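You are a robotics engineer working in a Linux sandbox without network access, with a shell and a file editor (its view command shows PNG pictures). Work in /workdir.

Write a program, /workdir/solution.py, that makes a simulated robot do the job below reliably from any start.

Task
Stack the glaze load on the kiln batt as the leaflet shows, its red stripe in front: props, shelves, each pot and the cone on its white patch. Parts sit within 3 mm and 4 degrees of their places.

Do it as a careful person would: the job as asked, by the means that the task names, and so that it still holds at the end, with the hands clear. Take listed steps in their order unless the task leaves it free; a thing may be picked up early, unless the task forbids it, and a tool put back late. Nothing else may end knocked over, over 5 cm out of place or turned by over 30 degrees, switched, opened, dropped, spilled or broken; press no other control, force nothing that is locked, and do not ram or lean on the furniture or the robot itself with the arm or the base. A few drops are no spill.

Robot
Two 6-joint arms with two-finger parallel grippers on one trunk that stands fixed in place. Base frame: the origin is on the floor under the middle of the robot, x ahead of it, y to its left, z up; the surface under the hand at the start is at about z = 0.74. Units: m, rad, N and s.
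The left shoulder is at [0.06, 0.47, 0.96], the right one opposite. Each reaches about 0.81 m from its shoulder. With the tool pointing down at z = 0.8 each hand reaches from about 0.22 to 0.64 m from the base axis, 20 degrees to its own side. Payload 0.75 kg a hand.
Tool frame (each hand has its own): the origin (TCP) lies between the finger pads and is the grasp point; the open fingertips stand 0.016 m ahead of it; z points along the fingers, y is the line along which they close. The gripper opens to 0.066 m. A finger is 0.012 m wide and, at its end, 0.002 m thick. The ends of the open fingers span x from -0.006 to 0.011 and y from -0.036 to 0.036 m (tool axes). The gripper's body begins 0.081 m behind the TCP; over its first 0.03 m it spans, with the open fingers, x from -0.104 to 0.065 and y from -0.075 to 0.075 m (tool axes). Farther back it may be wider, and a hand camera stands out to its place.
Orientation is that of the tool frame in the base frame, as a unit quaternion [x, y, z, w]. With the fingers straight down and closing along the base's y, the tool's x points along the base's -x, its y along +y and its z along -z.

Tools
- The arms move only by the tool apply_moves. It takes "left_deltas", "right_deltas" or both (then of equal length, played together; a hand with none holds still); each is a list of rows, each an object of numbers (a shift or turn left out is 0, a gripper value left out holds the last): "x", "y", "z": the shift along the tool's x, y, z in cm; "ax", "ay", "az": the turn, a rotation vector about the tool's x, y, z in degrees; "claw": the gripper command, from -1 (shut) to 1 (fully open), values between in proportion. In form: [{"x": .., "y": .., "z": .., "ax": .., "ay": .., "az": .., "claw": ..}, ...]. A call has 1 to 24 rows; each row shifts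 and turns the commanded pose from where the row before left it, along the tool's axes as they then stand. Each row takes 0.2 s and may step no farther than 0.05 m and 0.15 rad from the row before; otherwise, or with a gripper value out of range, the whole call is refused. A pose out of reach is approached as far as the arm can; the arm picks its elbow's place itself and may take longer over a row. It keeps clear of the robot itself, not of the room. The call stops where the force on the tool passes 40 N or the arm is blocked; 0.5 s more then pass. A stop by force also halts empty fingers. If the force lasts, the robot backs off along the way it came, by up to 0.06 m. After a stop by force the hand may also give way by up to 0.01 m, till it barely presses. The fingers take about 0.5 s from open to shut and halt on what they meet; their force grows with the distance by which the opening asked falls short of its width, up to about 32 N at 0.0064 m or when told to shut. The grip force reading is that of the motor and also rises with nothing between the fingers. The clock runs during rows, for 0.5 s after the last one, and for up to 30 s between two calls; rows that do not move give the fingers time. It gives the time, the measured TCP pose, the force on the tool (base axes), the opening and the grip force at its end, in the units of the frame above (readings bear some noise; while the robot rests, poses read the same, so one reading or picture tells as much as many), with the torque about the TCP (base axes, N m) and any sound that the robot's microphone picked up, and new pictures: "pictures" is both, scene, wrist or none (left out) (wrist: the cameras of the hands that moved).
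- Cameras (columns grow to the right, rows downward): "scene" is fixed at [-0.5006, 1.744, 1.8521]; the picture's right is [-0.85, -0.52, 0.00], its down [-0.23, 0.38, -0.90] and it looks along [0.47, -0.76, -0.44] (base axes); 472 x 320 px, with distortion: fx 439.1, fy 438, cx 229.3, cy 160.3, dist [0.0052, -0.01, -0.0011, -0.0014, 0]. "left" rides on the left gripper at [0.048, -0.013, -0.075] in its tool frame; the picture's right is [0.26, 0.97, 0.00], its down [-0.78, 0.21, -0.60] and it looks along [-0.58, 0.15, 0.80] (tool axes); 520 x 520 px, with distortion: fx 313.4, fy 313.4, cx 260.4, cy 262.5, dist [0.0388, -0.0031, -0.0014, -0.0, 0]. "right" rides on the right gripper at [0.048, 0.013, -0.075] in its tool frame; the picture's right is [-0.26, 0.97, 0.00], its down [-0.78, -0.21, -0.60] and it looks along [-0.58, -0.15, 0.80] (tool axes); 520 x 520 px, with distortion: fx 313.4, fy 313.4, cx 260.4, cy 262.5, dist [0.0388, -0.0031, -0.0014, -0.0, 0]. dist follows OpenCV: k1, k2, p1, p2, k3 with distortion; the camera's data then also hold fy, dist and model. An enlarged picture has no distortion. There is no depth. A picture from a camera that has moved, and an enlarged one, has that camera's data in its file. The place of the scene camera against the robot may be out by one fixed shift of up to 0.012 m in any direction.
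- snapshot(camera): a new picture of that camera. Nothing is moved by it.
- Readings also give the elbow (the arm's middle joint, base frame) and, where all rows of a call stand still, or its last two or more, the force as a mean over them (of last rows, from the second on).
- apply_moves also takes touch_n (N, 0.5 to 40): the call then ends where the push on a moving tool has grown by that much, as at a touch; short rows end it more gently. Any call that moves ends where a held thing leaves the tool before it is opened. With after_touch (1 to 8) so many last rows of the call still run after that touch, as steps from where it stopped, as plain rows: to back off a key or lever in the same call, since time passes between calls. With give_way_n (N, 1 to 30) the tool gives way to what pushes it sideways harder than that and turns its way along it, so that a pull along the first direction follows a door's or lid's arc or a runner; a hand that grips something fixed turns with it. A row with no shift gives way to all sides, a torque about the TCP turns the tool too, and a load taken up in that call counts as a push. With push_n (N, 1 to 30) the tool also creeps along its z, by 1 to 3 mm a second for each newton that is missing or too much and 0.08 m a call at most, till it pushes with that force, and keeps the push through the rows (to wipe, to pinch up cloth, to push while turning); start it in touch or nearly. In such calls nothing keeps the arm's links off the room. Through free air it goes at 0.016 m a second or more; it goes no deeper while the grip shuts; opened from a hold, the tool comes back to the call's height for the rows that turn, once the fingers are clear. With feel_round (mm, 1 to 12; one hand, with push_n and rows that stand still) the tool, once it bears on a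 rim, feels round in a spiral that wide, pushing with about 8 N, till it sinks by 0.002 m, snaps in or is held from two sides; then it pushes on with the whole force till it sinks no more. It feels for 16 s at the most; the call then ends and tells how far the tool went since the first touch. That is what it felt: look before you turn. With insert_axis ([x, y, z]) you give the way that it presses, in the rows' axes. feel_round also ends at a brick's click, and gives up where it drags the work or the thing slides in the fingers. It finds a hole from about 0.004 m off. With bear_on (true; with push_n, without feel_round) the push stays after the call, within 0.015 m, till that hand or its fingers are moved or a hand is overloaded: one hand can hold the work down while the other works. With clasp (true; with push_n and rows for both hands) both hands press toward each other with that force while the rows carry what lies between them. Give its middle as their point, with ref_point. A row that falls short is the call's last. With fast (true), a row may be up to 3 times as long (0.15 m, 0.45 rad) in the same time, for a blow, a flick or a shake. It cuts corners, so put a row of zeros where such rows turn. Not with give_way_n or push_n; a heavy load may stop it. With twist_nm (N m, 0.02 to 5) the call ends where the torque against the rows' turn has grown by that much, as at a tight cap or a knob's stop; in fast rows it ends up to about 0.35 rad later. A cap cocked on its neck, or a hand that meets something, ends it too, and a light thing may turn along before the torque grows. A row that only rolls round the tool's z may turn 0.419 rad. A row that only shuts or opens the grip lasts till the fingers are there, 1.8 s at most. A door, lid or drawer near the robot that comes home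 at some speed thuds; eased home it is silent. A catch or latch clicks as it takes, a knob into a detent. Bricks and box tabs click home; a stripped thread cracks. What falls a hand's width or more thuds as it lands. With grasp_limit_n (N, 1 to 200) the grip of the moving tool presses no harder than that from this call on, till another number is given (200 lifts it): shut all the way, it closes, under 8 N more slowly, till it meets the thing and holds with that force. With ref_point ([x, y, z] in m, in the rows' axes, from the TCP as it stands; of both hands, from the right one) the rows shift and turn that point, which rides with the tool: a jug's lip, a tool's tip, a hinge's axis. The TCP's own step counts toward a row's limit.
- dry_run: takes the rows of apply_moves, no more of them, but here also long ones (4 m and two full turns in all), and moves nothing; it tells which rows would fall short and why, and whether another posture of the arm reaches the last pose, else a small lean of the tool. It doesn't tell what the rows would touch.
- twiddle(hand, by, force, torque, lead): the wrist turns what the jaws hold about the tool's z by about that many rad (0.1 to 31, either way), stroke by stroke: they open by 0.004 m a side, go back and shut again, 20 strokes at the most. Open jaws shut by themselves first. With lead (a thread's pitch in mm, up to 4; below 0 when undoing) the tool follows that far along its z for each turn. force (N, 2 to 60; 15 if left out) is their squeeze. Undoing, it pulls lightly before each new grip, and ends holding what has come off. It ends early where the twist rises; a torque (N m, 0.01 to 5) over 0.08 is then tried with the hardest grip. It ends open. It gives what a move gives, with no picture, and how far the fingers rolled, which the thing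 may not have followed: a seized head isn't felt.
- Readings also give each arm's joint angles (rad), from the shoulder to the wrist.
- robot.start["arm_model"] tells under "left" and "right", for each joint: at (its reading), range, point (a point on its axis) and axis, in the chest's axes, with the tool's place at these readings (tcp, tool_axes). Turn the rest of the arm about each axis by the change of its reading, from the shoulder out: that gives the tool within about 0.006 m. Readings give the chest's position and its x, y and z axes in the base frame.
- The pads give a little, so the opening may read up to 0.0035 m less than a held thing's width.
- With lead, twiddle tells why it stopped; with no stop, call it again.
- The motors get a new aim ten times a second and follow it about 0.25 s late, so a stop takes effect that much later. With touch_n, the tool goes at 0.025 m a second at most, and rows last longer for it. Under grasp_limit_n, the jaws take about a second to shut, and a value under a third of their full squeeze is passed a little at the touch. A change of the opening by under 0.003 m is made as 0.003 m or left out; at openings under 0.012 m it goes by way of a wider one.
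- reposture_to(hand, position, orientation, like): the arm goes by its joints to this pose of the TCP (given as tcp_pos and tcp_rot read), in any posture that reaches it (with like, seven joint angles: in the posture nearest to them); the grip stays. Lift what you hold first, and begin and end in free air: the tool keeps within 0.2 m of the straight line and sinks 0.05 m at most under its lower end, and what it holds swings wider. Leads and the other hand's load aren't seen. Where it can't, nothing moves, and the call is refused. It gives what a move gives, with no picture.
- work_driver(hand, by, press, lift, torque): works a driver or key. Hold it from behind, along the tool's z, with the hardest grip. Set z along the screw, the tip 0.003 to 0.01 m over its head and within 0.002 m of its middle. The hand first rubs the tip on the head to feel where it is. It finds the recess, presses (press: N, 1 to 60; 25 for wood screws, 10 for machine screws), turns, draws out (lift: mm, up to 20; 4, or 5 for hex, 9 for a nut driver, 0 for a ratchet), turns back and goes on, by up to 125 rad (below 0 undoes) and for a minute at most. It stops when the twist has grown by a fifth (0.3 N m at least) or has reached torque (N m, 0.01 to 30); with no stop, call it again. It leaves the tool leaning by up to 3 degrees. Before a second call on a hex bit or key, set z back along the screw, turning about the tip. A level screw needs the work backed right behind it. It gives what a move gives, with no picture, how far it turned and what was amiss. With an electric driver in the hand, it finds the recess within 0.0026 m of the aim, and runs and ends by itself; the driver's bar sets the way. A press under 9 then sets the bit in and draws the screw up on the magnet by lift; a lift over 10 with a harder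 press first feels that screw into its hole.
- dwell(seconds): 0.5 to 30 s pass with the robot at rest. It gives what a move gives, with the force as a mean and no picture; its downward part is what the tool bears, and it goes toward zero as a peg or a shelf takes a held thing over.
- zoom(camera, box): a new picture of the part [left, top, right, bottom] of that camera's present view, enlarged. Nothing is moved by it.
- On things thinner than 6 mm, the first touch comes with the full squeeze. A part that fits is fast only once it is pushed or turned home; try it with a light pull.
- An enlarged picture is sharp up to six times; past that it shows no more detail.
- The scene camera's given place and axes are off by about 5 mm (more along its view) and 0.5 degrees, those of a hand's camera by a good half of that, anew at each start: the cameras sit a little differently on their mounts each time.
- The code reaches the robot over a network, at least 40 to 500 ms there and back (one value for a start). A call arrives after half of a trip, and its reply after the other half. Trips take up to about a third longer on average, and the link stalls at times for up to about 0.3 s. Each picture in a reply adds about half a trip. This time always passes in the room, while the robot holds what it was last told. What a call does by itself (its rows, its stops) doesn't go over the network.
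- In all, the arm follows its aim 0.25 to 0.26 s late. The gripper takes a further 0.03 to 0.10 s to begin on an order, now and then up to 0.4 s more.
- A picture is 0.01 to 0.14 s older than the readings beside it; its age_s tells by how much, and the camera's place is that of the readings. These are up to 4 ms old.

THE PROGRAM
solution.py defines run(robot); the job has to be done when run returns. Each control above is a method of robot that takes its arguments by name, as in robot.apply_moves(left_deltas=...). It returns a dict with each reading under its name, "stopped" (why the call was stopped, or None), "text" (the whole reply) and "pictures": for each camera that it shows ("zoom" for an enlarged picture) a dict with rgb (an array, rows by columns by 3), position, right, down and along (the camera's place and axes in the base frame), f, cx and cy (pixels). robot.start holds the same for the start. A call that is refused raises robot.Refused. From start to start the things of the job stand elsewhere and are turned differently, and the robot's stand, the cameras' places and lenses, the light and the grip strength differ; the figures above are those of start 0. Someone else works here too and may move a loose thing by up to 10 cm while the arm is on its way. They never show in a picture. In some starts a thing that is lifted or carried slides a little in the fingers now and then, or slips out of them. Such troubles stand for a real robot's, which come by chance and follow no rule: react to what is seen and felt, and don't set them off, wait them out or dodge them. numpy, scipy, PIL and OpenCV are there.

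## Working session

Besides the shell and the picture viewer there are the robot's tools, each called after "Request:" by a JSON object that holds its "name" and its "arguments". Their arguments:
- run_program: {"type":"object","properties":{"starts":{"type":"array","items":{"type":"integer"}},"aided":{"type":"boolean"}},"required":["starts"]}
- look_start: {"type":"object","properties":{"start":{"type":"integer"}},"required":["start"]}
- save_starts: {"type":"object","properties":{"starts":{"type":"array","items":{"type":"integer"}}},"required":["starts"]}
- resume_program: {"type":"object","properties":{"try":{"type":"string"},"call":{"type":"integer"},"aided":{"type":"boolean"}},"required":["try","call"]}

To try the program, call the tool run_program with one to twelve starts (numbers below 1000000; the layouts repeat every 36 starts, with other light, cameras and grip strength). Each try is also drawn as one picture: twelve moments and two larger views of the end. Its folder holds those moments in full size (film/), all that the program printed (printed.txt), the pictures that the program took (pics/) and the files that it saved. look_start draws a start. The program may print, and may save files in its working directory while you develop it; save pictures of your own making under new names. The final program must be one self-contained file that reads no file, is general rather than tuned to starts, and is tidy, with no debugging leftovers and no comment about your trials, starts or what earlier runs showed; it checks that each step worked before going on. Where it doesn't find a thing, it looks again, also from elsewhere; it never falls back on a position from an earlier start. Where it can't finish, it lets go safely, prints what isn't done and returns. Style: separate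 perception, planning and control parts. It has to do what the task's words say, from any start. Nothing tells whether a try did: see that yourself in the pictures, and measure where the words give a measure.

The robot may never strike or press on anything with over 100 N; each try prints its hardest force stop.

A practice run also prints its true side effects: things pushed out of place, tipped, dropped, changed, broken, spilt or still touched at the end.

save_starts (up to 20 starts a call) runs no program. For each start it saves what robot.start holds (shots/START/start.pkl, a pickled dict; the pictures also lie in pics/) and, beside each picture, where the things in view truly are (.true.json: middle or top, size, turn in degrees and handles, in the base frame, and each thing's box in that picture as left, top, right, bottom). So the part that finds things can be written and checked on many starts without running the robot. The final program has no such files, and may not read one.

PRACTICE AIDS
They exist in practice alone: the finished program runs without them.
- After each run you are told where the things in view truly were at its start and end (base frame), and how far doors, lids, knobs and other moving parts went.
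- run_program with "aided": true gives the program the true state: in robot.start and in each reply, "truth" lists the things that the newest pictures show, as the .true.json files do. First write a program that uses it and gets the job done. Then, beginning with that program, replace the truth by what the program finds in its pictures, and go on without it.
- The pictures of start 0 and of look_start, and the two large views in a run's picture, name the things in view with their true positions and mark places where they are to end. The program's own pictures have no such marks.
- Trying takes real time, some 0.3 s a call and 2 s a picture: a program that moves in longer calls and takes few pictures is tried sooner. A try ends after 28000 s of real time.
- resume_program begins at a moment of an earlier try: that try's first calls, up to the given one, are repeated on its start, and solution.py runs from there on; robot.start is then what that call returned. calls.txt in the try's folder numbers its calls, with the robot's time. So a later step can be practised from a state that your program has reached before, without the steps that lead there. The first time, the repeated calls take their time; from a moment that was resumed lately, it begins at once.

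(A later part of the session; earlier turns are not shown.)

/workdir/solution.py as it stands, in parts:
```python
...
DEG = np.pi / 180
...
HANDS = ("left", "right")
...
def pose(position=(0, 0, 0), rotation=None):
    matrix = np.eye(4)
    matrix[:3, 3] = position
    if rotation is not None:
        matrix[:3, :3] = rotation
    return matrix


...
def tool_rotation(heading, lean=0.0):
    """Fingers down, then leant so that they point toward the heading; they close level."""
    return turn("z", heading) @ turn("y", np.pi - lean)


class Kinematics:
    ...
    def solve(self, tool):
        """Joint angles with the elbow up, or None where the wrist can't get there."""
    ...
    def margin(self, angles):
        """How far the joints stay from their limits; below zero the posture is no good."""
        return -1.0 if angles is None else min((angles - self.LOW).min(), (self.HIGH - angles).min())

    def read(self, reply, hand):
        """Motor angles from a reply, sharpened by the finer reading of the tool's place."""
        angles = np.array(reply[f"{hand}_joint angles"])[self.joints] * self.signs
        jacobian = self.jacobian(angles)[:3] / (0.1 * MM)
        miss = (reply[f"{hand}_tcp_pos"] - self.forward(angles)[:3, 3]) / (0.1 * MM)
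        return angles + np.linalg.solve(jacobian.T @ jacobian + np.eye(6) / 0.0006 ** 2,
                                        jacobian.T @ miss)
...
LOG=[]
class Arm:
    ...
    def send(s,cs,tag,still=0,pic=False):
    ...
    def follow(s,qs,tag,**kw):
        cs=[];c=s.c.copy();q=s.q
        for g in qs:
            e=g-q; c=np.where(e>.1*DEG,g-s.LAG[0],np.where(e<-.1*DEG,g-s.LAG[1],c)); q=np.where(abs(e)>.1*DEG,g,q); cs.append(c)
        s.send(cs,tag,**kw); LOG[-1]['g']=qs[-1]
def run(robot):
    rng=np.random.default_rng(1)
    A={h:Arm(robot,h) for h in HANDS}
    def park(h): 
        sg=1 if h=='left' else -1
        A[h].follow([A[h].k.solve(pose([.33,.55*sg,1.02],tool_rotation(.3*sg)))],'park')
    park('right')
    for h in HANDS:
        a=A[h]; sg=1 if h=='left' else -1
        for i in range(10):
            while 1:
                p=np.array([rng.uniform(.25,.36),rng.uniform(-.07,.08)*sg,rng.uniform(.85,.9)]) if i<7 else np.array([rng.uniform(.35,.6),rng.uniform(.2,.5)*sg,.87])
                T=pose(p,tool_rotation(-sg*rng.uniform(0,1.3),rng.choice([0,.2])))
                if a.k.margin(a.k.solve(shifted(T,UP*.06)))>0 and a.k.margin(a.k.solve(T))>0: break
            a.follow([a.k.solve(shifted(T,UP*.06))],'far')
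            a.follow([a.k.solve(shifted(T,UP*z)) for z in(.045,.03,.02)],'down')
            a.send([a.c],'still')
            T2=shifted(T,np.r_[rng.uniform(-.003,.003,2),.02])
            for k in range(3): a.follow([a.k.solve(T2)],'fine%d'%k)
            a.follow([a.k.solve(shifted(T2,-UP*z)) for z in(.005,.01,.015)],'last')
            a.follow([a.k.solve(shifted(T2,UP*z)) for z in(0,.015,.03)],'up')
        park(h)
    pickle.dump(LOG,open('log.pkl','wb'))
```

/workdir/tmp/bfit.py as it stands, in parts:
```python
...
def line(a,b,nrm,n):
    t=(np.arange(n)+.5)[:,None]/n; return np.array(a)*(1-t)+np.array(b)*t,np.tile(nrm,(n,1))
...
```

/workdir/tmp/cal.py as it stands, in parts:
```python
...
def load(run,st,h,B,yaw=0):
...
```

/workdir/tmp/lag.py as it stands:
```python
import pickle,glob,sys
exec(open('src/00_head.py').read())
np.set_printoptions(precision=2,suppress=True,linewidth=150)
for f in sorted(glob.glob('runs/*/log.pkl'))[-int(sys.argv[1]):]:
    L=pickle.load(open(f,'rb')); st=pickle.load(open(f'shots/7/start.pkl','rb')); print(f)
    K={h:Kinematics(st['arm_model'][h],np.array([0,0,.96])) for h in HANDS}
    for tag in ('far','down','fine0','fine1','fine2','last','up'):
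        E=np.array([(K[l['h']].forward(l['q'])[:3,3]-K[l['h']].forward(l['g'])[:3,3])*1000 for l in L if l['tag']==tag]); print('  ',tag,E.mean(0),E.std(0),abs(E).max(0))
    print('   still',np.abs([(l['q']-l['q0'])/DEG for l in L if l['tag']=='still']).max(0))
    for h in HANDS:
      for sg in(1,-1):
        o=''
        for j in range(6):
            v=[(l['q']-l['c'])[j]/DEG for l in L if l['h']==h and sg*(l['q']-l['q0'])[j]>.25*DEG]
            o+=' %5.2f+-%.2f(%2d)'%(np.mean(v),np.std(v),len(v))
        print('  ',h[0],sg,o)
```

Request:
{"name": "run_program", "arguments": {"starts": [7,3,14]}}

```text
start 7: the program ran to its end; ended at 177 s after 163 calls; force stops 0; side effects: none; picture: runs/008_start7/film.png
truly, at the start (base frame, m): kiln batt with a red stripe middle [0.505, 0.15, 0.763], turned -90.0 degrees; kiln prop middle [0.455, 0.48, 0.784], turned -90.0 degrees; kiln prop middle [0.473, 0.407, 0.784], turned -133.0 degrees; kiln prop middle [0.455, 0.36, 0.784], turned -90.0 degrees; kiln prop middle [0.47, 0.307, 0.784], turned 134.0 degrees; half shelf middle [0.625, 0.39, 0.757], turned -90.0 degrees; half shelf middle [0.535, 0.39, 0.757], turned -90.0 degrees; pink tea cup middle [0.426, -0.072, 0.774], turned 0.0 degrees; green tea cup middle [0.356, 0.007, 0.762], turned -107.0 degrees; blue bud vase middle [0.541, -0.217, 0.787], turned 99.0 degrees; yellow bud vase middle [0.375, -0.188, 0.775], turned 132.0 degrees; purple ink pot middle [0.528, -0.009, 0.769], turned -116.0 degrees; ink pot lid middle [0.545, -0.095, 0.765], turned -90.0 degrees; witness cone middle [0.46, -0.175, 0.781], turned -90.0 degrees; ware board middle [0.575, 0.15, 0.746], turned -90.0 degrees
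truly, at the end (base frame, m): kiln batt with a red stripe middle [0.505, 0.15, 0.763], turned -90.0 degrees; kiln prop middle [0.455, 0.48, 0.784], turned -90.0 degrees; kiln prop middle [0.473, 0.407, 0.784], turned -133.0 degrees; kiln prop middle [0.455, 0.36, 0.784], turned -90.0 degrees; kiln prop middle [0.47, 0.307, 0.784], turned 134.0 degrees; half shelf middle [0.625, 0.39, 0.757], turned -90.0 degrees; half shelf middle [0.535, 0.39, 0.757], turned -90.0 degrees; pink tea cup middle [0.426, -0.072, 0.774], turned 0.0 degrees; green tea cup middle [0.356, 0.007, 0.762], turned -107.0 degrees; blue bud vase middle [0.541, -0.217, 0.787], turned 99.0 degrees; yellow bud vase middle [0.375, -0.188, 0.775], turned 132.0 degrees; purple ink pot middle [0.528, -0.009, 0.769], turned -116.0 degrees

start 3: the program ran to its end; ended at 177 s after 163 calls; force stops 0; side effects: none; picture: runs/008_start3/film.png
truly, at the start (base frame, m): kiln batt with a red stripe middle [0.555, 0.05, 0.763], turned -90.0 degrees; kiln prop middle [0.496, 0.419, 0.784], turned 46.0 degrees; kiln prop middle [0.505, 0.32, 0.784], turned -90.0 degrees; kiln prop middle [0.505, 0.26, 0.784], turned -90.0 degrees; kiln prop middle [0.505, 0.2, 0.784], turned -90.0 degrees; half shelf middle [0.675, 0.29, 0.757], turned -90.0 degrees; half shelf middle [0.585, 0.29, 0.757], turned -90.0 degrees; pink tea cup middle [0.414, -0.04, 0.762], turned 4.0 degrees; green tea cup middle [0.492, -0.131, 0.774], turned -128.0 degrees; blue bud vase middle [0.496, -0.223, 0.787], turned 15.0 degrees; yellow bud vase middle [0.602, -0.359, 0.775], turned -116.0 degrees; purple ink pot middle [0.599, -0.128, 0.769], turned -62.0 degrees; ink pot lid middle [0.595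, -0.195, 0.765], turned -90.0 degrees; witness cone middle [0.521, -0.287, 0.781], turned -40.0 degrees; ware board middle [0.625, 0.05, 0.746], turned -90.0 degrees
truly, at the end (base frame, m): kiln batt with a red stripe middle [0.555, 0.05, 0.763], turned -90.0 degrees; kiln prop middle [0.496, 0.419, 0.784], turned 46.0 degrees; kiln prop middle [0.505, 0.32, 0.784], turned -90.0 degrees; kiln prop middle [0.505, 0.26, 0.784], turned -90.0 degrees; kiln prop middle [0.505, 0.2, 0.784], turned -90.0 degrees; half shelf middle [0.675, 0.29, 0.757], turned -90.0 degrees; half shelf middle [0.585, 0.29, 0.757], turned -90.0 degrees; pink tea cup middle [0.414, -0.04, 0.762], turned 4.0 degrees; green tea cup middle [0.492, -0.131, 0.774], turned -128.0 degrees; blue bud vase middle [0.496, -0.223, 0.787], turned 15.0 degrees; yellow bud vase middle [0.602, -0.359, 0.775], turned -116.0 degrees; purple ink pot middle [0.599, -0.128, 0.769], turned -62.0 degrees; ink pot lid middle [0.595, -0.195, 0.765], turned -90.0 degrees; witness cone middle [0.521, -0.287, 0.781], turned -40.0 degrees

start 14: the program ran to its end; ended at 186 s after 163 calls; force stops 0; side effects: none; picture: runs/008_start14/film.png
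truly, at the start (base frame, m): kiln batt with a red stripe middle [0.455, 0.05, 0.763], turned -90.0 degrees; kiln prop middle [0.425, 0.404, 0.784], turned 59.0 degrees; kiln prop middle [0.405, 0.32, 0.784], turned -90.0 degrees; kiln prop middle [0.405, 0.26, 0.784], turned -90.0 degrees; kiln prop middle [0.405, 0.2, 0.784], turned -90.0 degrees; half shelf middle [0.575, 0.29, 0.757], turned -90.0 degrees; half shelf middle [0.485, 0.29, 0.757], turned -90.0 degrees; pink tea cup middle [0.332, 0.032, 0.762], turned -93.0 degrees; green tea cup middle [0.305, -0.119, 0.762], turned 119.0 degrees; blue bud vase middle [0.61, -0.202, 0.787], turned -156.0 degrees; yellow bud vase middle [0.496, -0.409, 0.761], turned -179.0 degrees; purple ink pot middle [0.515, -0.128, 0.769], turned 16.0 degrees; ink pot lid middle [0.495, -0.195, 0.765], turned -90.0 degrees; witness cone middle [0.413, -0.32, 0.781], turned -85.0 degrees; ware board middle [0.525, 0.05, 0.746], turned -90.0 degrees
truly, at the end (base frame, m): kiln batt with a red stripe middle [0.455, 0.05, 0.763], turned -90.0 degrees; kiln prop middle [0.425, 0.404, 0.784], turned 59.0 degrees; kiln prop middle [0.405, 0.32, 0.784], turned -90.0 degrees; kiln prop middle [0.405, 0.26, 0.784], turned -90.0 degrees; kiln prop middle [0.405, 0.2, 0.784], turned -90.0 degrees; half shelf middle [0.575, 0.29, 0.757], turned -90.0 degrees; half shelf middle [0.485, 0.29, 0.757], turned -90.0 degrees; pink tea cup middle [0.332, 0.032, 0.762], turned -93.0 degrees; green tea cup middle [0.305, -0.119, 0.762], turned 119.0 degrees; blue bud vase middle [0.61, -0.202, 0.787], turned -156.0 degrees; yellow bud vase middle [0.496, -0.409, 0.761], turned -179.0 degrees; purple ink pot middle [0.515, -0.128, 0.769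], turned 16.0 degrees; ink pot lid middle [0.495, -0.195, 0.765], turned -90.0 degrees; witness cone middle [0.413, -0.32, 0.781], turned -85.0 degrees; carton leaflet middle [0.57, 0.786, 0.873], turned 180.0 degrees
```

```bash
cd /workdir; python3 tmp/lag.py 3
```

```text
runs/008_start14/log.pkl
   far [-1.    0.62  0.88] [1.97 1.48 1.62] [3.96 4.58 3.43]
   down [-0.56  0.58 -1.87] [1.84 1.37 2.04] [4.08 3.17 7.9 ]
   fine0 [0.03 0.43 0.55] [1.68 1.36 2.53] [4.5  4.16 6.63]
   fine1 [-0.04 -0.18  0.43] [0.91 1.36 1.99] [1.89 2.94 4.61]
   fine2 [-0.38  0.18  0.1 ] [0.58 1.04 1.31] [1.46 2.81 2.44]
   last [-0.37  0.41 -1.38] [1.6  1.38 1.3 ] [3.69 4.37 4.77]
   up [0.02 0.24 2.7 ] [0.94 1.   1.62] [1.82 2.03 5.26]
   still [0.07 0.16 0.27 0.13 0.17 0.06]
   l 1  -0.03+-0.31(11) -0.30+-0.21(26) -0.29+-0.33(36)  0.15+-0.13( 7) -0.16+-0.32(26) -0.13+-0.24(23)
   l -1   0.08+-0.19(10)  1.26+-0.48(20)  0.42+-0.45(23)  0.26+-0.34( 7)  0.20+-0.20(31)  0.14+-0.31(27)
   r 1  -0.12+-0.12(18) -0.24+-0.25(27) -0.64+-0.43(36)  0.10+-0.55(17)  0.12+-0.31(28) -0.22+-0.29(27)
   r -1   0.02+-0.16(17)  1.41+-0.45(20)  0.04+-0.53(23)  0.13+-0.38(17)  0.38+-0.30(34)  0.07+-0.27(27)
runs/008_start3/log.pkl
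   far [-1.    0.4   0.88] [1.76 2.33 1.79] [3.94 5.99 4.35]
   down [ 0.27  0.43 -0.74] [1.82 1.84 1.53] [4.05 3.69 4.11]
   fine0 [-0.02 -0.1   0.11] [1.36 1.33 1.92] [2.89 3.13 3.65]
   fine1 [0.17 0.73 0.26] [0.93 0.73 2.03] [2.1  1.91 3.92]
   fine2 [ 0.26  0.3  -0.18] [1.23 1.3  2.08] [2.58 3.29 3.61]
   last [-0.19 -0.01 -0.89] [1.49 1.63 0.97] [2.99 4.   2.81]
   up [-0.17  0.09  1.96] [1.27 1.64 1.64] [3.06 3.13 5.76]
   still [0.04 0.34 0.14 0.1  0.17 0.11]
   l 1  -0.06+-0.23(14) -0.21+-0.38(25) -0.63+-0.46(35) -0.01+-0.43( 5) -0.11+-0.45(23) -0.11+-0.24(27)
   l -1   0.01+-0.16(16)  1.36+-0.59(22)  0.36+-0.71(24)  0.00+-0.68( 4)  0.33+-0.33(32)  0.16+-0.30(26)
   r 1  -0.01+-0.19(19) -0.29+-0.34(33) -0.71+-0.64(38)  0.10+-0.51(14) -0.00+-0.40(27) -0.28+-0.34(27)
   r -1   0.02+-0.16(18)  1.50+-0.56(24)  0.22+-0.61(25)  0.17+-0.36(19)  0.47+-0.34(36) -0.02+-0.36(26)
runs/008_start7/log.pkl
   far [-1.09  0.72  1.06] [2.19 2.06 1.63] [4.88 5.16 3.42]
   down [ 0.06  0.86 -0.94] [1.47 1.45 1.75] [3.56 3.83 4.66]
   fine0 [ 0.07  0.39 -0.25] [0.98 1.41 2.26] [2.3  3.03 4.57]
   fine1 [-0.19  0.64 -0.3 ] [1.26 1.27 2.22] [3.19 3.26 4.14]
   fine2 [ 0.43  0.44 -0.27] [1.13 1.14 1.69] [3.53 3.58 3.87]
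   last [ 0.15  0.6  -1.5 ] [1.15 1.2  1.88] [2.09 2.23 5.09]
   up [0.57 0.47 2.29] [0.72 1.39 2.21] [1.7  2.94 5.67]
   still [0.04 0.07 0.24 0.11 0.23 0.11]
   l 1  -0.11+-0.18(15) -0.06+-0.33(25) -0.68+-0.56(37)  0.21+-0.19( 6)  0.03+-0.31(25) -0.10+-0.18(18)
   l -1   0.07+-0.18(14)  1.48+-0.53(19)  0.26+-0.47(25)  0.28+-0.41(10)  0.43+-0.38(34)  0.24+-0.20(22)
   r 1  -0.01+-0.15(13) -0.38+-0.26(27) -0.54+-0.39(37)  0.24+-0.68(14) -0.20+-0.32(28) -0.22+-0.35(23)
   r -1   0.03+-0.30(13)  1.20+-0.47(19)  0.33+-0.52(27)  0.27+-0.57(16)  0.25+-0.28(33)  0.05+-0.40(24)
```

```bash
cd /workdir; python3 - <<'E'
s=open('solution.py').read()
s=s[:s.index('def run(robot)')]
open('tmp/arm_exp.py','w').write(s)
s+='''
def run(robot):
    A={h:Arm(robot,h) for h in HANDS}
    A['right'].follow([A['right'].k.solve(pose([.33,-.55,1.02],tool_rotation(-.3)))],'park')
    a=A['left']
    a.follow([a.k.solve(pose([.3,0.,.87],tool_rotation(-.6)))],'far')
    for i in range(6): a.send([a.c],'s')
    for j,st in ((0,.05),(3,.08),(4,.08),(5,.08),(1,.2),(2,.14)):
        for d in [1]*14+[-1]*24+[1]*10:
            c=a.c.copy(); c[j]+=d*st*DEG; a.send([c],'j%d'%j,still=1)
    pickle.dump(LOG,open('log.pkl','wb'))
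'''
open('solution.py','w').write(s)
E
cat > tmp/plotj.py <<'E'
import pickle,glob,numpy as np,cv2
L=pickle.load(open(sorted(glob.glob('runs/*/log.pkl'))[-1],'rb'))[1:]
qc=np.degrees([l['c'] for l in L]);qm=np.degrees([l['q'] for l in L])
im=np.full((1080,1800,3),255,np.uint8)
for j in range(6):
    y0=90+180*j; sc=[100,25,35,70,70,70][j]
    cv2.line(im,(0,y0),(1800,y0),(200,200,200))
    for a,c in((qc,(255,0,0)),(qm,(0,0,255))):
        pts=np.c_[np.arange(len(a))*(1800/len(a)),y0-(a[:,j]-qc[0,j])*sc].astype(np.int32); cv2.polylines(im,[pts],False,c)
        for p in pts: cv2.circle(im,tuple(map(int,p)),2,c)
cv2.imwrite('tmp/a.png',im)
E
```

```text
(no output)
```

Request:
{"name": "run_program", "arguments": {"starts": [3]}}

```text
start 3: the program ran to its end; ended at 289 s after 296 calls; force stops 0; side effects: none; picture: runs/009_start3/film.png
truly, at the start (base frame, m): kiln batt with a red stripe middle [0.555, 0.05, 0.763], turned -90.0 degrees; kiln prop middle [0.496, 0.419, 0.784], turned 46.0 degrees; kiln prop middle [0.505, 0.32, 0.784], turned -90.0 degrees; kiln prop middle [0.505, 0.26, 0.784], turned -90.0 degrees; kiln prop middle [0.505, 0.2, 0.784], turned -90.0 degrees; half shelf middle [0.675, 0.29, 0.757], turned -90.0 degrees; half shelf middle [0.585, 0.29, 0.757], turned -90.0 degrees; pink tea cup middle [0.414, -0.04, 0.762], turned 4.0 degrees; green tea cup middle [0.492, -0.131, 0.774], turned -128.0 degrees; blue bud vase middle [0.496, -0.223, 0.787], turned 15.0 degrees; yellow bud vase middle [0.602, -0.359, 0.775], turned -116.0 degrees; purple ink pot middle [0.599, -0.128, 0.769], turned -62.0 degrees; ink pot lid middle [0.595, -0.195, 0.765], turned -90.0 degrees; witness cone middle [0.521, -0.287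, 0.781], turned -40.0 degrees; ware board middle [0.625, 0.05, 0.746], turned -90.0 degrees
truly, at the end (base frame, m): kiln batt with a red stripe middle [0.555, 0.05, 0.763], turned -90.0 degrees; kiln prop middle [0.496, 0.419, 0.784], turned 46.0 degrees; kiln prop middle [0.505, 0.32, 0.784], turned -90.0 degrees; kiln prop middle [0.505, 0.26, 0.784], turned -90.0 degrees; kiln prop middle [0.505, 0.2, 0.784], turned -90.0 degrees; half shelf middle [0.675, 0.29, 0.757], turned -90.0 degrees; half shelf middle [0.585, 0.29, 0.757], turned -90.0 degrees; pink tea cup middle [0.414, -0.04, 0.762], turned 4.0 degrees; green tea cup middle [0.492, -0.131, 0.774], turned -128.0 degrees; blue bud vase middle [0.496, -0.223, 0.787], turned 15.0 degrees; yellow bud vase middle [0.602, -0.359, 0.775], turned -116.0 degrees; purple ink pot middle [0.599, -0.128, 0.769], turned -62.0 degrees; witness cone middle [0.521, -0.287, 0.781], turned -40.0 degrees; ware board middle [0.625, 0.05, 0.746], turned -90.0 degrees
```

```bash
cd /workdir; python3 tmp/plotj.py
```

```text
(no output)
```

View /workdir/tmp/a.png

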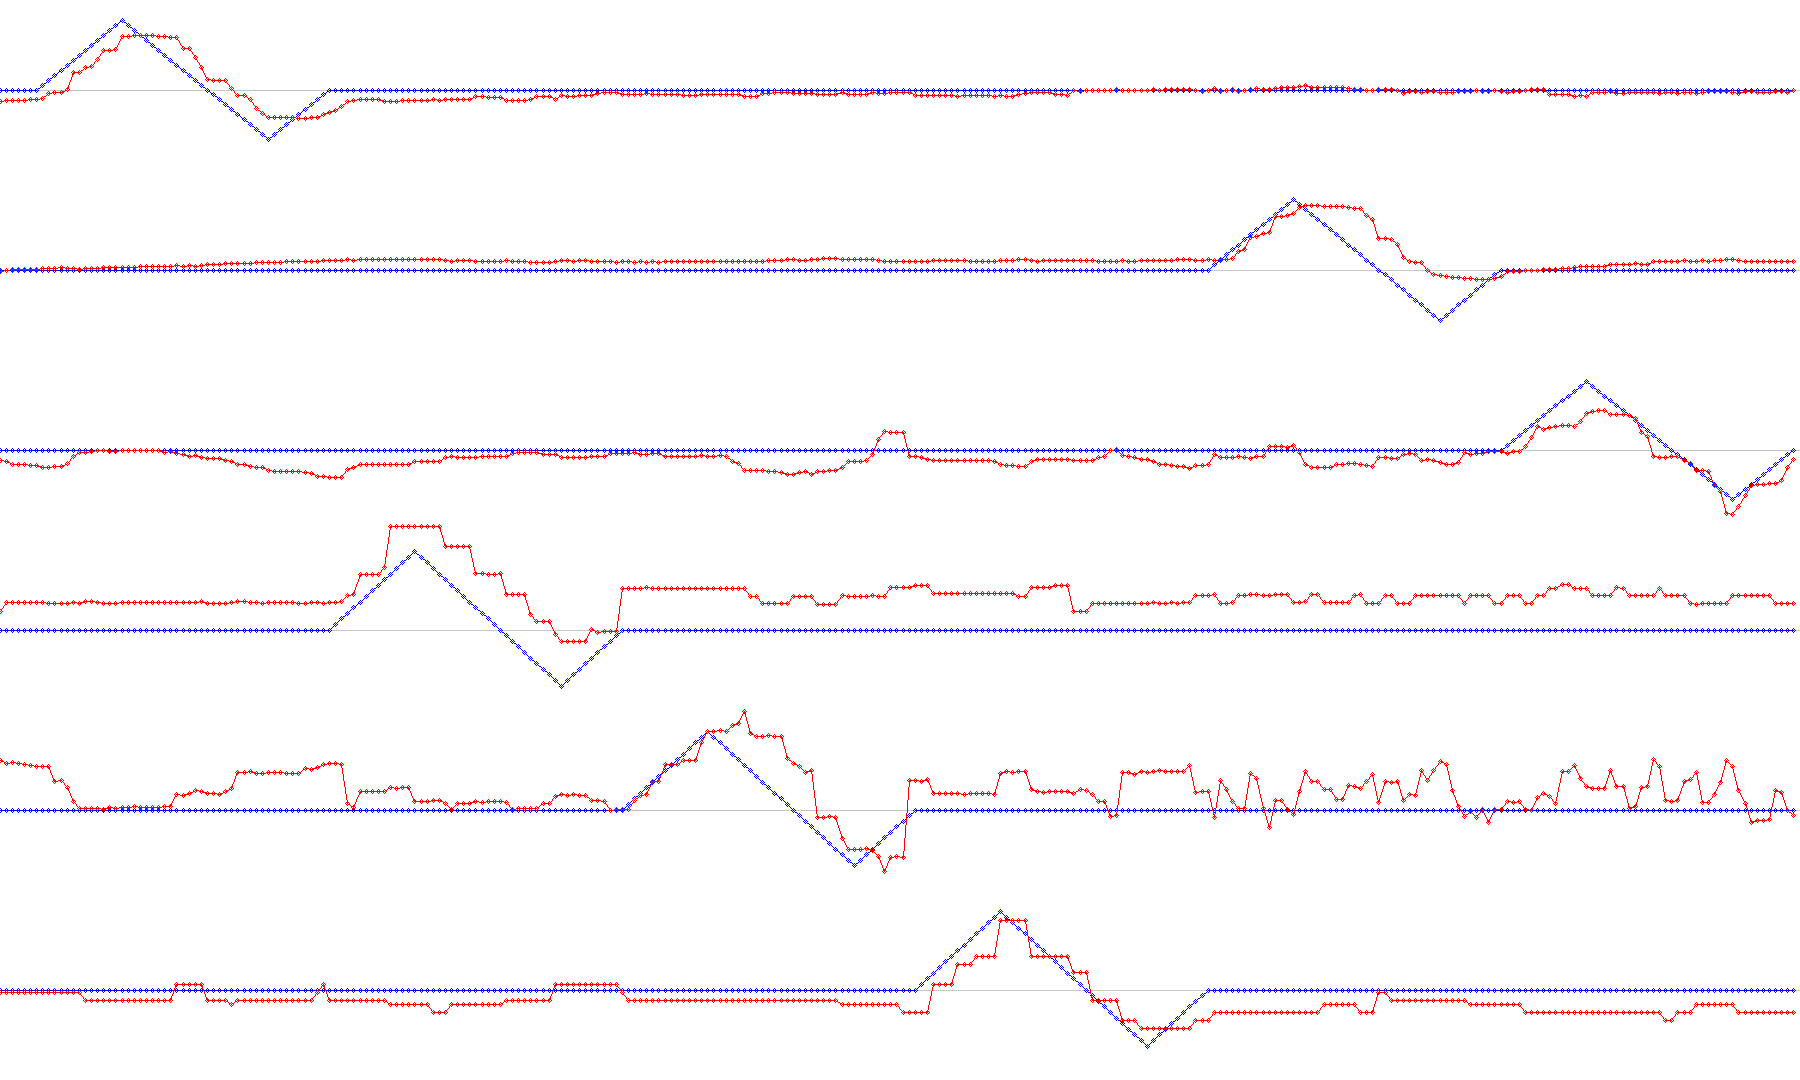

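```bash
cd /workdir
cat tmp/arm_exp.py > solution.py; cat >> solution.py <<'E'
def run(robot):
    A={h:Arm(robot,h) for h in HANDS}; PICS=[]; TR={}
    def note(r):
        for t in r.get('truth',[]): TR[(t['name'],tuple(t['centre']))]=t
    note(robot.start)
    def go(h,T,tag,pic=True):
        a=A[h]; q=a.k.solve(T)
        if a.k.margin(q)<0: return False
        a.follow([q],tag,pic=pic,still=1)
        if pic: PICS.append((h,tag,a.r)); note(a.r)
        return True
    def zoom(h,tgt,size,tag):
        pc=A[h].r['pictures'][h]; v=tgt-pc['position']; z=v@pc['along']; u=np.array([v@pc['right'],v@pc['down']])/z*313.4+260
        hw=max(44,size/2/z*313+20)
        r=robot.zoom(camera=h,box=[int(max(0,u[0]-hw)),int(max(0,u[1]-hw)),int(min(520,u[0]+hw)),int(min(520,u[1]+hw))]); PICS.append((h,tag,dict(A[h].r,pictures=r['pictures'])))
    def aim(h,tgt,head,lean,dist):
        R=tool_rotation(head,lean); return pose(np.array(tgt)-R@(np.array([-.58,.15 if h=='left' else -.15,.8])*dist+[.048,-.013 if h=='left' else .013,-.075]),R)
    def park(h): sg=1 if h=='left' else -1; go(h,pose([.30,.55*sg,1.02],tool_rotation(.3*sg)),'park',False)
    park('right')
    for h in HANDS:
        sg=1 if h=='left' else -1
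        B=np.array([t['centre'] for t in TR.values() if 'batt' in t['name']][0])
        for x,y,z,hd,ln in ((.27,.1,1.02,-15,-5),(.36,.14,1.03,-10,0),(.40,.32,1.03,-10,-5),(.40,.5,1.03,-10,-5)):
            if h=='right': y-=.04
            if not go(h,pose([x,y*sg,z],tool_rotation(hd*sg*DEG,ln*DEG)),'survey'): print('no',h,x,y)
        for hd,ln in((-50,-15),(-5,5),(-85,0),(-45,20)):
            for d in(.27,.3,.34,.38,.42,.46):
                T=aim(h,B,hd*sg*DEG,ln*DEG,d)
                if T[2,3]>.9 and go(h,T,'batt'): break
        for t in list(TR.values()):
            c=np.array(t['centre'])
            if 'batt' in t['name'] or 'board' in t['name'] or 'leaf' in t['name'] or c[1]*sg<0: continue
            if 'prop' in t['name'] and t['yaw']==-90: continue
            d=c-A[h].k.shoulder; hd=np.arctan2(d[1],d[0])
            for ln in(0,10,20,30,40):
                T=aim(h,c,hd,ln*DEG,.19); T[2,3]=max(T[2,3],.875)
                if go(h,T,'near '+t['name']): break
        a=A[h]; a.follow([a.q+[0,-.3,0,0,0,0]],'up'); park(h)
    pickle.dump((robot.start,PICS,list(TR.values())),open('log.pkl','wb'))
E
```

```text
(no output)
```

Request:
{"name": "run_program", "arguments": {"starts": [4,6,8,9,11,13,22,24,30,33], "aided": true}}

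```text
start 4: the program ran to its end; ended at 59 s after 29 calls; force stops 0; side effects: none; picture: runs/010_start4/film.png
truly, at the start (base frame, m): kiln batt with a red stripe middle [0.505, -0.05, 0.763], turned -90.0 degrees; kiln prop middle [0.462, 0.356, 0.772], turned -116.0 degrees; kiln prop middle [0.455, 0.22, 0.784], turned -90.0 degrees; kiln prop middle [0.455, 0.16, 0.784], turned -90.0 degrees; kiln prop middle [0.468, 0.104, 0.784], turned 12.0 degrees; half shelf middle [0.625, 0.19, 0.757], turned -90.0 degrees; half shelf middle [0.535, 0.19, 0.757], turned -90.0 degrees; pink tea cup middle [0.436, -0.29, 0.774], turned 127.0 degrees; green tea cup middle [0.483, -0.194, 0.774], turned -6.0 degrees; blue bud vase middle [0.547, -0.452, 0.775], turned -21.0 degrees; yellow bud vase middle [0.696, -0.383, 0.787], turned 45.0 degrees; purple ink pot middle [0.547, -0.21, 0.769], turned -90.0 degrees; ink pot lid middle [0.545, -0.295, 0.765], turned -90.0 degrees; witness cone middle [0.472, -0.453, 0.772], turned 48.0 degrees; ware board middle [0.575, -0.05, 0.746], turned -90.0 degrees
truly, at the end (base frame, m): kiln batt with a red stripe middle [0.505, -0.05, 0.763], turned -90.0 degrees; kiln prop middle [0.462, 0.356, 0.772], turned -116.0 degrees; kiln prop middle [0.455, 0.22, 0.784], turned -90.0 degrees; kiln prop middle [0.455, 0.16, 0.784], turned -90.0 degrees; kiln prop middle [0.468, 0.104, 0.784], turned 12.0 degrees; half shelf middle [0.625, 0.19, 0.757], turned -90.0 degrees; half shelf middle [0.535, 0.19, 0.757], turned -90.0 degrees; pink tea cup middle [0.484, -0.317, 0.774], turned 128.0 degrees; green tea cup middle [0.483, -0.194, 0.774], turned -6.0 degrees; blue bud vase middle [0.547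, -0.452, 0.775], turned -21.0 degrees; yellow bud vase middle [0.696, -0.383, 0.787], turned 45.0 degrees; purple ink pot middle [0.547, -0.21, 0.769], turned -90.0 degrees; witness cone middle [0.472, -0.453, 0.772], turned 48.0 degrees; carton leaflet middle [0.62, 0.686, 0.873], turned 180.0 degrees

start 6: the program ran to its end; ended at 66 s after 30 calls; force stops 0; side effects: none; picture: runs/010_start6/film.png
truly, at the start (base frame, m): kiln batt with a red stripe middle [0.446, 0.021, 0.763], turned -13.0 degrees; kiln prop middle [0.415, 0.434, 0.754], turned -3.0 degrees; kiln prop middle [0.405, 0.27, 0.784], turned -90.0 degrees; kiln prop middle [0.405, 0.21, 0.784], turned -90.0 degrees; kiln prop middle [0.405, 0.15, 0.784], turned -90.0 degrees; half shelf middle [0.596, 0.227, 0.757], turned -81.0 degrees; half shelf middle [0.485, 0.24, 0.757], turned -90.0 degrees; pink tea cup middle [0.347, -0.232, 0.767], turned 58.0 degrees; green tea cup middle [0.374, -0.147, 0.774], turned -85.0 degrees; blue bud vase middle [0.438, -0.425, 0.775], turned 131.0 degrees; yellow bud vase middle [0.522, -0.462, 0.761], turned -6.0 degrees; purple ink pot middle [0.496, -0.112, 0.769], turned -3.0 degrees; ink pot lid middle [0.454, -0.229, 0.765], turned -144.0 degrees; witness cone middle [0.425, -0.311, 0.781], turned 103.0 degrees; ware board middle [0.525, 0.0, 0.746], turned -90.0 degrees
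truly, at the end (base frame, m): kiln batt with a red stripe middle [0.446, 0.021, 0.763], turned -13.0 degrees; kiln prop middle [0.415, 0.434, 0.754], turned -3.0 degrees; kiln prop middle [0.405, 0.27, 0.784], turned -90.0 degrees; kiln prop middle [0.405, 0.21, 0.784], turned -90.0 degrees; kiln prop middle [0.405, 0.15, 0.784], turned -90.0 degrees; half shelf middle [0.596, 0.227, 0.757], turned -81.0 degrees; half shelf middle [0.485, 0.24, 0.757], turned -90.0 degrees; pink tea cup middle [0.347, -0.232, 0.767], turned 58.0 degrees; green tea cup middle [0.374, -0.147, 0.774], turned -85.0 degrees; blue bud vase middle [0.438, -0.425, 0.775], turned 131.0 degrees; yellow bud vase middle [0.522, -0.462, 0.761], turned -6.0 degrees; purple ink pot middle [0.496, -0.112, 0.769], turned -3.0 degrees; ink pot lid middle [0.454, -0.229, 0.765], turned -144.0 degrees; witness cone middle [0.425, -0.311, 0.781], turned 103.0 degrees; carton leaflet middle [0.57, 0.736, 0.873], turned 180.0 degrees

start 8: the program ran to its end; ended at 67 s after 30 calls; force stops 0; side effects: none; picture: runs/010_start8/film.png
truly, at the start (base frame, m): kiln batt with a red stripe middle [0.505, 0.05, 0.763], turned -90.0 degrees; kiln prop middle [0.462, 0.451, 0.772], turned 105.0 degrees; kiln prop middle [0.452, 0.33, 0.784], turned 58.0 degrees; kiln prop middle [0.455, 0.26, 0.784], turned -90.0 degrees; kiln prop middle [0.465, 0.201, 0.784], turned -45.0 degrees; half shelf middle [0.625, 0.29, 0.757], turned -90.0 degrees; half shelf middle [0.535, 0.29, 0.757], turned -90.0 degrees; pink tea cup middle [0.389, 0.058, 0.762], turned 31.0 degrees; green tea cup middle [0.369, -0.083, 0.764], turned 77.0 degrees; blue bud vase middle [0.361, -0.251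, 0.775], turned 45.0 degrees; yellow bud vase middle [0.548, -0.414, 0.761], turned 151.0 degrees; purple ink pot middle [0.547, -0.11, 0.769], turned -90.0 degrees; ink pot lid middle [0.704, -0.195, 0.765], turned 24.0 degrees; witness cone middle [0.449, -0.321, 0.781], turned -44.0 degrees; ware board middle [0.575, 0.05, 0.746], turned -90.0 degrees
truly, at the end (base frame, m): kiln batt with a red stripe middle [0.505, 0.05, 0.763], turned -90.0 degrees; kiln prop middle [0.462, 0.451, 0.772], turned 105.0 degrees; kiln prop middle [0.452, 0.33, 0.784], turned 58.0 degrees; kiln prop middle [0.455, 0.26, 0.784], turned -90.0 degrees; kiln prop middle [0.465, 0.201, 0.784], turned -45.0 degrees; half shelf middle [0.625, 0.29, 0.757], turned -90.0 degrees; half shelf middle [0.535, 0.29, 0.757], turned -90.0 degrees; pink tea cup middle [0.389, 0.058, 0.762], turned 31.0 degrees; green tea cup middle [0.369, -0.083, 0.764], turned 77.0 degrees; blue bud vase middle [0.361, -0.251, 0.775], turned 45.0 degrees; yellow bud vase middle [0.548, -0.414, 0.761], turned 151.0 degrees; purple ink pot middle [0.547, -0.11, 0.769], turned -90.0 degrees; ink pot lid middle [0.704, -0.195, 0.765], turned 24.0 degrees; witness cone middle [0.449, -0.321, 0.781], turned -44.0 degrees

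start 9: the program ran to its end; ended at 61 s after 28 calls; force stops 0; side effects: none; picture: runs/010_start9/film.png
truly, at the start (base frame, m): kiln batt with a red stripe middle [0.51, 0.154, 0.763], turned -90.0 degrees; kiln prop middle [0.447, 0.57, 0.754], turned -175.0 degrees; kiln prop middle [0.459, 0.424, 0.784], turned -90.0 degrees; kiln prop middle [0.459, 0.364, 0.784], turned -90.0 degrees; kiln prop middle [0.459, 0.304, 0.784], turned -90.0 degrees; half shelf middle [0.684, 0.399, 0.757], turned 98.0 degrees; half shelf middle [0.539, 0.394, 0.757], turned -90.0 degrees; pink tea cup middle [0.362, -0.006, 0.762], turned 68.0 degrees; green tea cup middle [0.373, 0.083, 0.762], turned -67.0 degrees; blue bud vase middle [0.507, -0.205, 0.787], turned 16.0 degrees; yellow bud vase middle [0.577, -0.251, 0.775], turned -159.0 degrees; purple ink pot middle [0.552, -0.006, 0.769], turned -90.0 degrees; ink pot lid middle [0.55, -0.091, 0.765], turned -90.0 degrees; witness cone middle [0.471, -0.271, 0.769], turned 168.0 degrees; ware board middle [0.58, 0.154, 0.746], turned -90.0 degrees
truly, at the end (base frame, m): kiln batt with a red stripe middle [0.51, 0.154, 0.763], turned -90.0 degrees; kiln prop middle [0.447, 0.57, 0.754], turned -175.0 degrees; kiln prop middle [0.459, 0.424, 0.784], turned -90.0 degrees; kiln prop middle [0.459, 0.364, 0.784], turned -90.0 degrees; kiln prop middle [0.459, 0.304, 0.784], turned -90.0 degrees; half shelf middle [0.684, 0.399, 0.757], turned 98.0 degrees; half shelf middle [0.539, 0.394, 0.757], turned -90.0 degrees; pink tea cup middle [0.362, -0.006, 0.762], turned 68.0 degrees; green tea cup middle [0.373, 0.083, 0.762], turned -67.0 degrees; blue bud vase middle [0.507, -0.205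, 0.787], turned 16.0 degrees; yellow bud vase middle [0.577, -0.251, 0.775], turned -159.0 degrees; purple ink pot middle [0.552, -0.006, 0.769], turned -90.0 degrees; ink pot lid middle [0.55, -0.091, 0.765], turned -90.0 degrees; witness cone middle [0.471, -0.271, 0.769], turned 168.0 degrees

start 11: the program ran to its end; ended at 74 s after 31 calls; force stops 0; side effects: none; picture: runs/010_start11/film.png
truly, at the start (base frame, m): kiln batt with a red stripe middle [0.465, 0.154, 0.763], turned -91.0 degrees; kiln prop middle [0.423, 0.528, 0.784], turned 1.0 degrees; kiln prop middle [0.418, 0.424, 0.784], turned -91.0 degrees; kiln prop middle [0.428, 0.364, 0.784], turned 107.0 degrees; kiln prop middle [0.417, 0.304, 0.784], turned -91.0 degrees; half shelf middle [0.588, 0.392, 0.757], turned -91.0 degrees; half shelf middle [0.498, 0.393, 0.757], turned -91.0 degrees; pink tea cup middle [0.387, -0.08, 0.774], turned 59.0 degrees; green tea cup middle [0.352, 0.336, 0.762], turned 25.0 degrees; blue bud vase middle [0.616, -0.307, 0.762], turned -1.0 degrees; yellow bud vase middle [0.671, -0.136, 0.787], turned 60.0 degrees; purple ink pot middle [0.505, -0.007, 0.769], turned -91.0 degrees; ink pot lid middle [0.502, -0.092, 0.765], turned -91.0 degrees; witness cone middle [0.398, -0.208, 0.781], turned -79.0 degrees; ware board middle [0.535, 0.153, 0.746], turned -91.0 degrees
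truly, at the end (base frame, m): kiln batt with a red stripe middle [0.465, 0.154, 0.763], turned -91.0 degrees; kiln prop middle [0.423, 0.528, 0.784], turned 1.0 degrees; kiln prop middle [0.418, 0.424, 0.784], turned -91.0 degrees; kiln prop middle [0.428, 0.364, 0.784], turned 107.0 degrees; kiln prop middle [0.417, 0.304, 0.784], turned -91.0 degrees; half shelf middle [0.588, 0.392, 0.757], turned -91.0 degrees; half shelf middle [0.498, 0.393, 0.757], turned -91.0 degrees; pink tea cup middle [0.387, -0.08, 0.774], turned 59.0 degrees; green tea cup middle [0.352, 0.336, 0.762], turned 25.0 degrees; yellow bud vase middle [0.671, -0.136, 0.787], turned 60.0 degrees; witness cone middle [0.398, -0.208, 0.781], turned -79.0 degrees

start 13: the program ran to its end; ended at 61 s after 29 calls; force stops 0; side effects: none; picture: runs/010_start13/film.png
truly, at the start (base frame, m): kiln batt with a red stripe middle [0.555, 0.1, 0.763], turned -90.0 degrees; kiln prop middle [0.521, 0.473, 0.784], turned 162.0 degrees; kiln prop middle [0.505, 0.37, 0.784], turned -90.0 degrees; kiln prop middle [0.501, 0.321, 0.784], turned -167.0 degrees; kiln prop middle [0.515, 0.233, 0.784], turned 127.0 degrees; half shelf middle [0.689, 0.345, 0.757], turned -99.0 degrees; half shelf middle [0.585, 0.34, 0.757], turned -90.0 degrees; pink tea cup middle [0.413, 0.14, 0.762], turned 111.0 degrees; green tea cup middle [0.413, -0.053, 0.762], turned 78.0 degrees; blue bud vase middle [0.615, -0.243, 0.787], turned 175.0 degrees; purple ink pot middle [0.597, -0.06, 0.769], turned -90.0 degrees; ink pot lid middle [0.595, -0.145, 0.765], turned -90.0 degrees; ware board middle [0.625, 0.1, 0.746], turned -90.0 degrees
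truly, at the end (base frame, m): kiln batt with a red stripe middle [0.555, 0.1, 0.763], turned -90.0 degrees; kiln prop middle [0.521, 0.473, 0.784], turned 162.0 degrees; kiln prop middle [0.505, 0.37, 0.784], turned -90.0 degrees; kiln prop middle [0.501, 0.321, 0.784], turned -167.0 degrees; kiln prop middle [0.515, 0.233, 0.784], turned 127.0 degrees; half shelf middle [0.689, 0.345, 0.757], turned -99.0 degrees; half shelf middle [0.585, 0.34, 0.757], turned -90.0 degrees; pink tea cup middle [0.413, 0.14, 0.762], turned 111.0 degrees; green tea cup middle [0.413, -0.053, 0.762], turned 78.0 degrees; blue bud vase middle [0.615, -0.243, 0.787], turned 175.0 degrees; yellow bud vase middle [0.518, -0.364, 0.761], turned -17.0 degrees; purple ink pot middle [0.597, -0.06, 0.769], turned -90.0 degrees; ink pot lid middle [0.595, -0.145, 0.765], turned -90.0 degrees; witness cone middle [0.51, -0.225, 0.781], turned -90.0 degrees

start 22: the program ran to its end; ended at 63 s after 29 calls; force stops 0; side effects: none; picture: runs/010_start22/film.png
truly, at the start (base frame, m): kiln batt with a red stripe middle [0.505, -0.05, 0.763], turned -90.0 degrees; kiln prop middle [0.461, 0.323, 0.784], turned -163.0 degrees; kiln prop middle [0.455, 0.22, 0.784], turned -90.0 degrees; kiln prop middle [0.475, 0.149, 0.784], turned -118.0 degrees; kiln prop middle [0.455, 0.1, 0.784], turned -90.0 degrees; half shelf middle [0.625, 0.19, 0.757], turned -90.0 degrees; half shelf middle [0.535, 0.19, 0.757], turned -90.0 degrees; pink tea cup middle [0.356, -0.267, 0.762], turned -69.0 degrees; green tea cup middle [0.38, 0.023, 0.762], turned -16.0 degrees; blue bud vase middle [0.398, -0.362, 0.775], turned -135.0 degrees; yellow bud vase middle [0.561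, -0.463, 0.775], turned 6.0 degrees; purple ink pot middle [0.547, -0.21, 0.769], turned -90.0 degrees; ink pot lid middle [0.626, -0.297, 0.765], turned 72.0 degrees; witness cone middle [0.45, -0.477, 0.75], turned 9.0 degrees; ware board middle [0.575, -0.05, 0.746], turned -90.0 degrees
truly, at the end (base frame, m): kiln batt with a red stripe middle [0.505, -0.05, 0.763], turned -90.0 degrees; kiln prop middle [0.461, 0.323, 0.784], turned -163.0 degrees; kiln prop middle [0.455, 0.22, 0.784], turned -90.0 degrees; kiln prop middle [0.475, 0.149, 0.784], turned -118.0 degrees; kiln prop middle [0.455, 0.1, 0.784], turned -90.0 degrees; half shelf middle [0.625, 0.19, 0.757], turned -90.0 degrees; half shelf middle [0.535, 0.19, 0.757], turned -90.0 degrees; pink tea cup middle [0.356, -0.267, 0.762], turned -69.0 degrees; green tea cup middle [0.38, 0.023, 0.762], turned -16.0 degrees; blue bud vase middle [0.398, -0.362, 0.775], turned -135.0 degrees; yellow bud vase middle [0.561, -0.463, 0.775], turned 6.0 degrees; purple ink pot middle [0.547, -0.21, 0.769], turned -90.0 degrees; ink pot lid middle [0.626, -0.297, 0.765], turned 72.0 degrees; witness cone middle [0.45, -0.477, 0.75], turned 9.0 degrees

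start 24: the program ran to its end; ended at 62 s after 32 calls; force stops 0; side effects: none; picture: runs/010_start24/film.png
truly, at the start (base frame, m): kiln batt with a red stripe middle [0.447, -0.001, 0.763], turned 145.0 degrees; kiln prop middle [0.396, 0.322, 0.784], turned -166.0 degrees; kiln prop middle [0.388, 0.273, 0.784], turned -122.0 degrees; kiln prop middle [0.402, 0.219, 0.784], turned -91.0 degrees; kiln prop middle [0.401, 0.159, 0.784], turned -91.0 degrees; half shelf middle [0.573, 0.247, 0.757], turned -91.0 degrees; half shelf middle [0.483, 0.248, 0.757], turned -91.0 degrees; pink tea cup middle [0.337, -0.232, 0.767], turned -3.0 degrees; green tea cup middle [0.401, -0.151, 0.774], turned -91.0 degrees; blue bud vase middle [0.586, -0.321, 0.787], turned 22.0 degrees; yellow bud vase middle [0.48, -0.411, 0.775], turned -82.0 degrees; purple ink pot middle [0.488, -0.152, 0.769], turned -91.0 degrees; ink pot lid middle [0.485, -0.237, 0.765], turned -91.0 degrees; witness cone middle [0.399, -0.316, 0.781], turned -91.0 degrees; ware board middle [0.519, 0.007, 0.746], turned -91.0 degrees
truly, at the end (base frame, m): kiln batt with a red stripe middle [0.447, -0.001, 0.763], turned 145.0 degrees; kiln prop middle [0.396, 0.322, 0.784], turned -166.0 degrees; kiln prop middle [0.388, 0.273, 0.784], turned -122.0 degrees; kiln prop middle [0.402, 0.219, 0.784], turned -91.0 degrees; kiln prop middle [0.401, 0.159, 0.784], turned -91.0 degrees; half shelf middle [0.573, 0.247, 0.757], turned -91.0 degrees; half shelf middle [0.483, 0.248, 0.757], turned -91.0 degrees; pink tea cup middle [0.337, -0.232, 0.767], turned -3.0 degrees; green tea cup middle [0.401, -0.151, 0.774], turned -91.0 degrees; yellow bud vase middle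 [0.48, -0.411, 0.775], turned -82.0 degrees; purple ink pot middle [0.488, -0.152, 0.769], turned -91.0 degrees; witness cone middle [0.399, -0.316, 0.781], turned -91.0 degrees; carton leaflet middle [0.57, 0.736, 0.873], turned 180.0 degrees

start 30: the program ran to its end; ended at 66 s after 33 calls; force stops 0; side effects: none; picture: runs/010_start30/film.png
truly, at the start (base frame, m): kiln batt with a red stripe middle [0.446, -0.035, 0.763], turned -71.0 degrees; kiln prop middle [0.398, 0.351, 0.772], turned -4.0 degrees; kiln prop middle [0.39, 0.219, 0.784], turned 130.0 degrees; kiln prop middle [0.407, 0.165, 0.784], turned -91.0 degrees; kiln prop middle [0.406, 0.105, 0.784], turned -91.0 degrees; half shelf middle [0.577, 0.193, 0.757], turned -91.0 degrees; half shelf middle [0.487, 0.194, 0.757], turned -91.0 degrees; pink tea cup middle [0.407, -0.29, 0.774], turned -91.0 degrees; green tea cup middle [0.321, -0.215, 0.764], turned -95.0 degrees; blue bud vase middle [0.49, -0.416, 0.787], turned -129.0 degrees; yellow bud vase middle [0.632, -0.364, 0.787], turned -116.0 degrees; purple ink pot middle [0.495, -0.206, 0.769], turned -91.0 degrees; ink pot lid middle [0.492, -0.291, 0.765], turned -91.0 degrees; witness cone middle [0.395, -0.449, 0.772], turned -163.0 degrees; ware board middle [0.524, -0.047, 0.746], turned -91.0 degrees
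truly, at the end (base frame, m): kiln batt with a red stripe middle [0.446, -0.035, 0.763], turned -71.0 degrees; kiln prop middle [0.398, 0.351, 0.772], turned -4.0 degrees; kiln prop middle [0.39, 0.219, 0.784], turned 130.0 degrees; kiln prop middle [0.407, 0.165, 0.784], turned -91.0 degrees; kiln prop middle [0.406, 0.105, 0.784], turned -91.0 degrees; half shelf middle [0.577, 0.193, 0.757], turned -91.0 degrees; half shelf middle [0.487, 0.194, 0.757], turned -91.0 degrees; pink tea cup middle [0.407, -0.29, 0.774], turned -91.0 degrees; green tea cup middle [0.321, -0.215, 0.764], turned -95.0 degrees; blue bud vase middle [0.49, -0.416, 0.787], turned -129.0 degrees; yellow bud vase middle [0.632, -0.364, 0.787], turned -116.0 degrees; purple ink pot middle [0.495, -0.206, 0.769], turned -91.0 degrees; ink pot lid middle [0.492, -0.291, 0.765], turned -91.0 degrees; witness cone middle [0.395, -0.449, 0.772], turned -163.0 degrees; carton leaflet middle [0.57, 0.686, 0.873], turned 180.0 degrees

start 33: the program ran to its end; ended at 65 s after 30 calls; force stops 0; side effects: none; picture: runs/010_start33/film.png
truly, at the start (base frame, m): kiln batt with a red stripe middle [0.449, 0.045, 0.763], turned 7.0 degrees; kiln prop middle [0.398, 0.419, 0.754], turned 174.0 degrees; kiln prop middle [0.405, 0.27, 0.784], turned -90.0 degrees; kiln prop middle [0.405, 0.21, 0.784], turned -90.0 degrees; kiln prop middle [0.405, 0.15, 0.784], turned -90.0 degrees; half shelf middle [0.575, 0.24, 0.757], turned -90.0 degrees; half shelf middle [0.485, 0.24, 0.757], turned -90.0 degrees; pink tea cup middle [0.41, -0.245, 0.774], turned -90.0 degrees; green tea cup middle [0.342, -0.19, 0.762], turned -100.0 degrees; blue bud vase middle [0.421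, -0.411, 0.775], turned -27.0 degrees; yellow bud vase middle [0.334, -0.389, 0.775], turned -65.0 degrees; purple ink pot middle [0.488, -0.188, 0.769], turned -111.0 degrees; ink pot lid middle [0.631, -0.25, 0.765], turned 24.0 degrees; witness cone middle [0.397, -0.331, 0.781], turned 155.0 degrees; ware board middle [0.525, 0.0, 0.746], turned -90.0 degrees
truly, at the end (base frame, m): kiln batt with a red stripe middle [0.449, 0.045, 0.763], turned 7.0 degrees; kiln prop middle [0.398, 0.419, 0.754], turned 174.0 degrees; kiln prop middle [0.405, 0.27, 0.784], turned -90.0 degrees; kiln prop middle [0.405, 0.21, 0.784], turned -90.0 degrees; kiln prop middle [0.405, 0.15, 0.784], turned -90.0 degrees; half shelf middle [0.575, 0.24, 0.757], turned -90.0 degrees; half shelf middle [0.485, 0.24, 0.757], turned -90.0 degrees; pink tea cup middle [0.41, -0.245, 0.774], turned -90.0 degrees; green tea cup middle [0.342, -0.19, 0.762], turned -100.0 degrees; blue bud vase middle [0.421, -0.411, 0.775], turned -27.0 degrees; yellow bud vase middle [0.334, -0.389, 0.775], turned -65.0 degrees; purple ink pot middle [0.488, -0.188, 0.769], turned -111.0 degrees; witness cone middle [0.397, -0.331, 0.781], turned 155.0 degrees; carton leaflet middle [0.57, 0.736, 0.873], turned 180.0 degrees
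```

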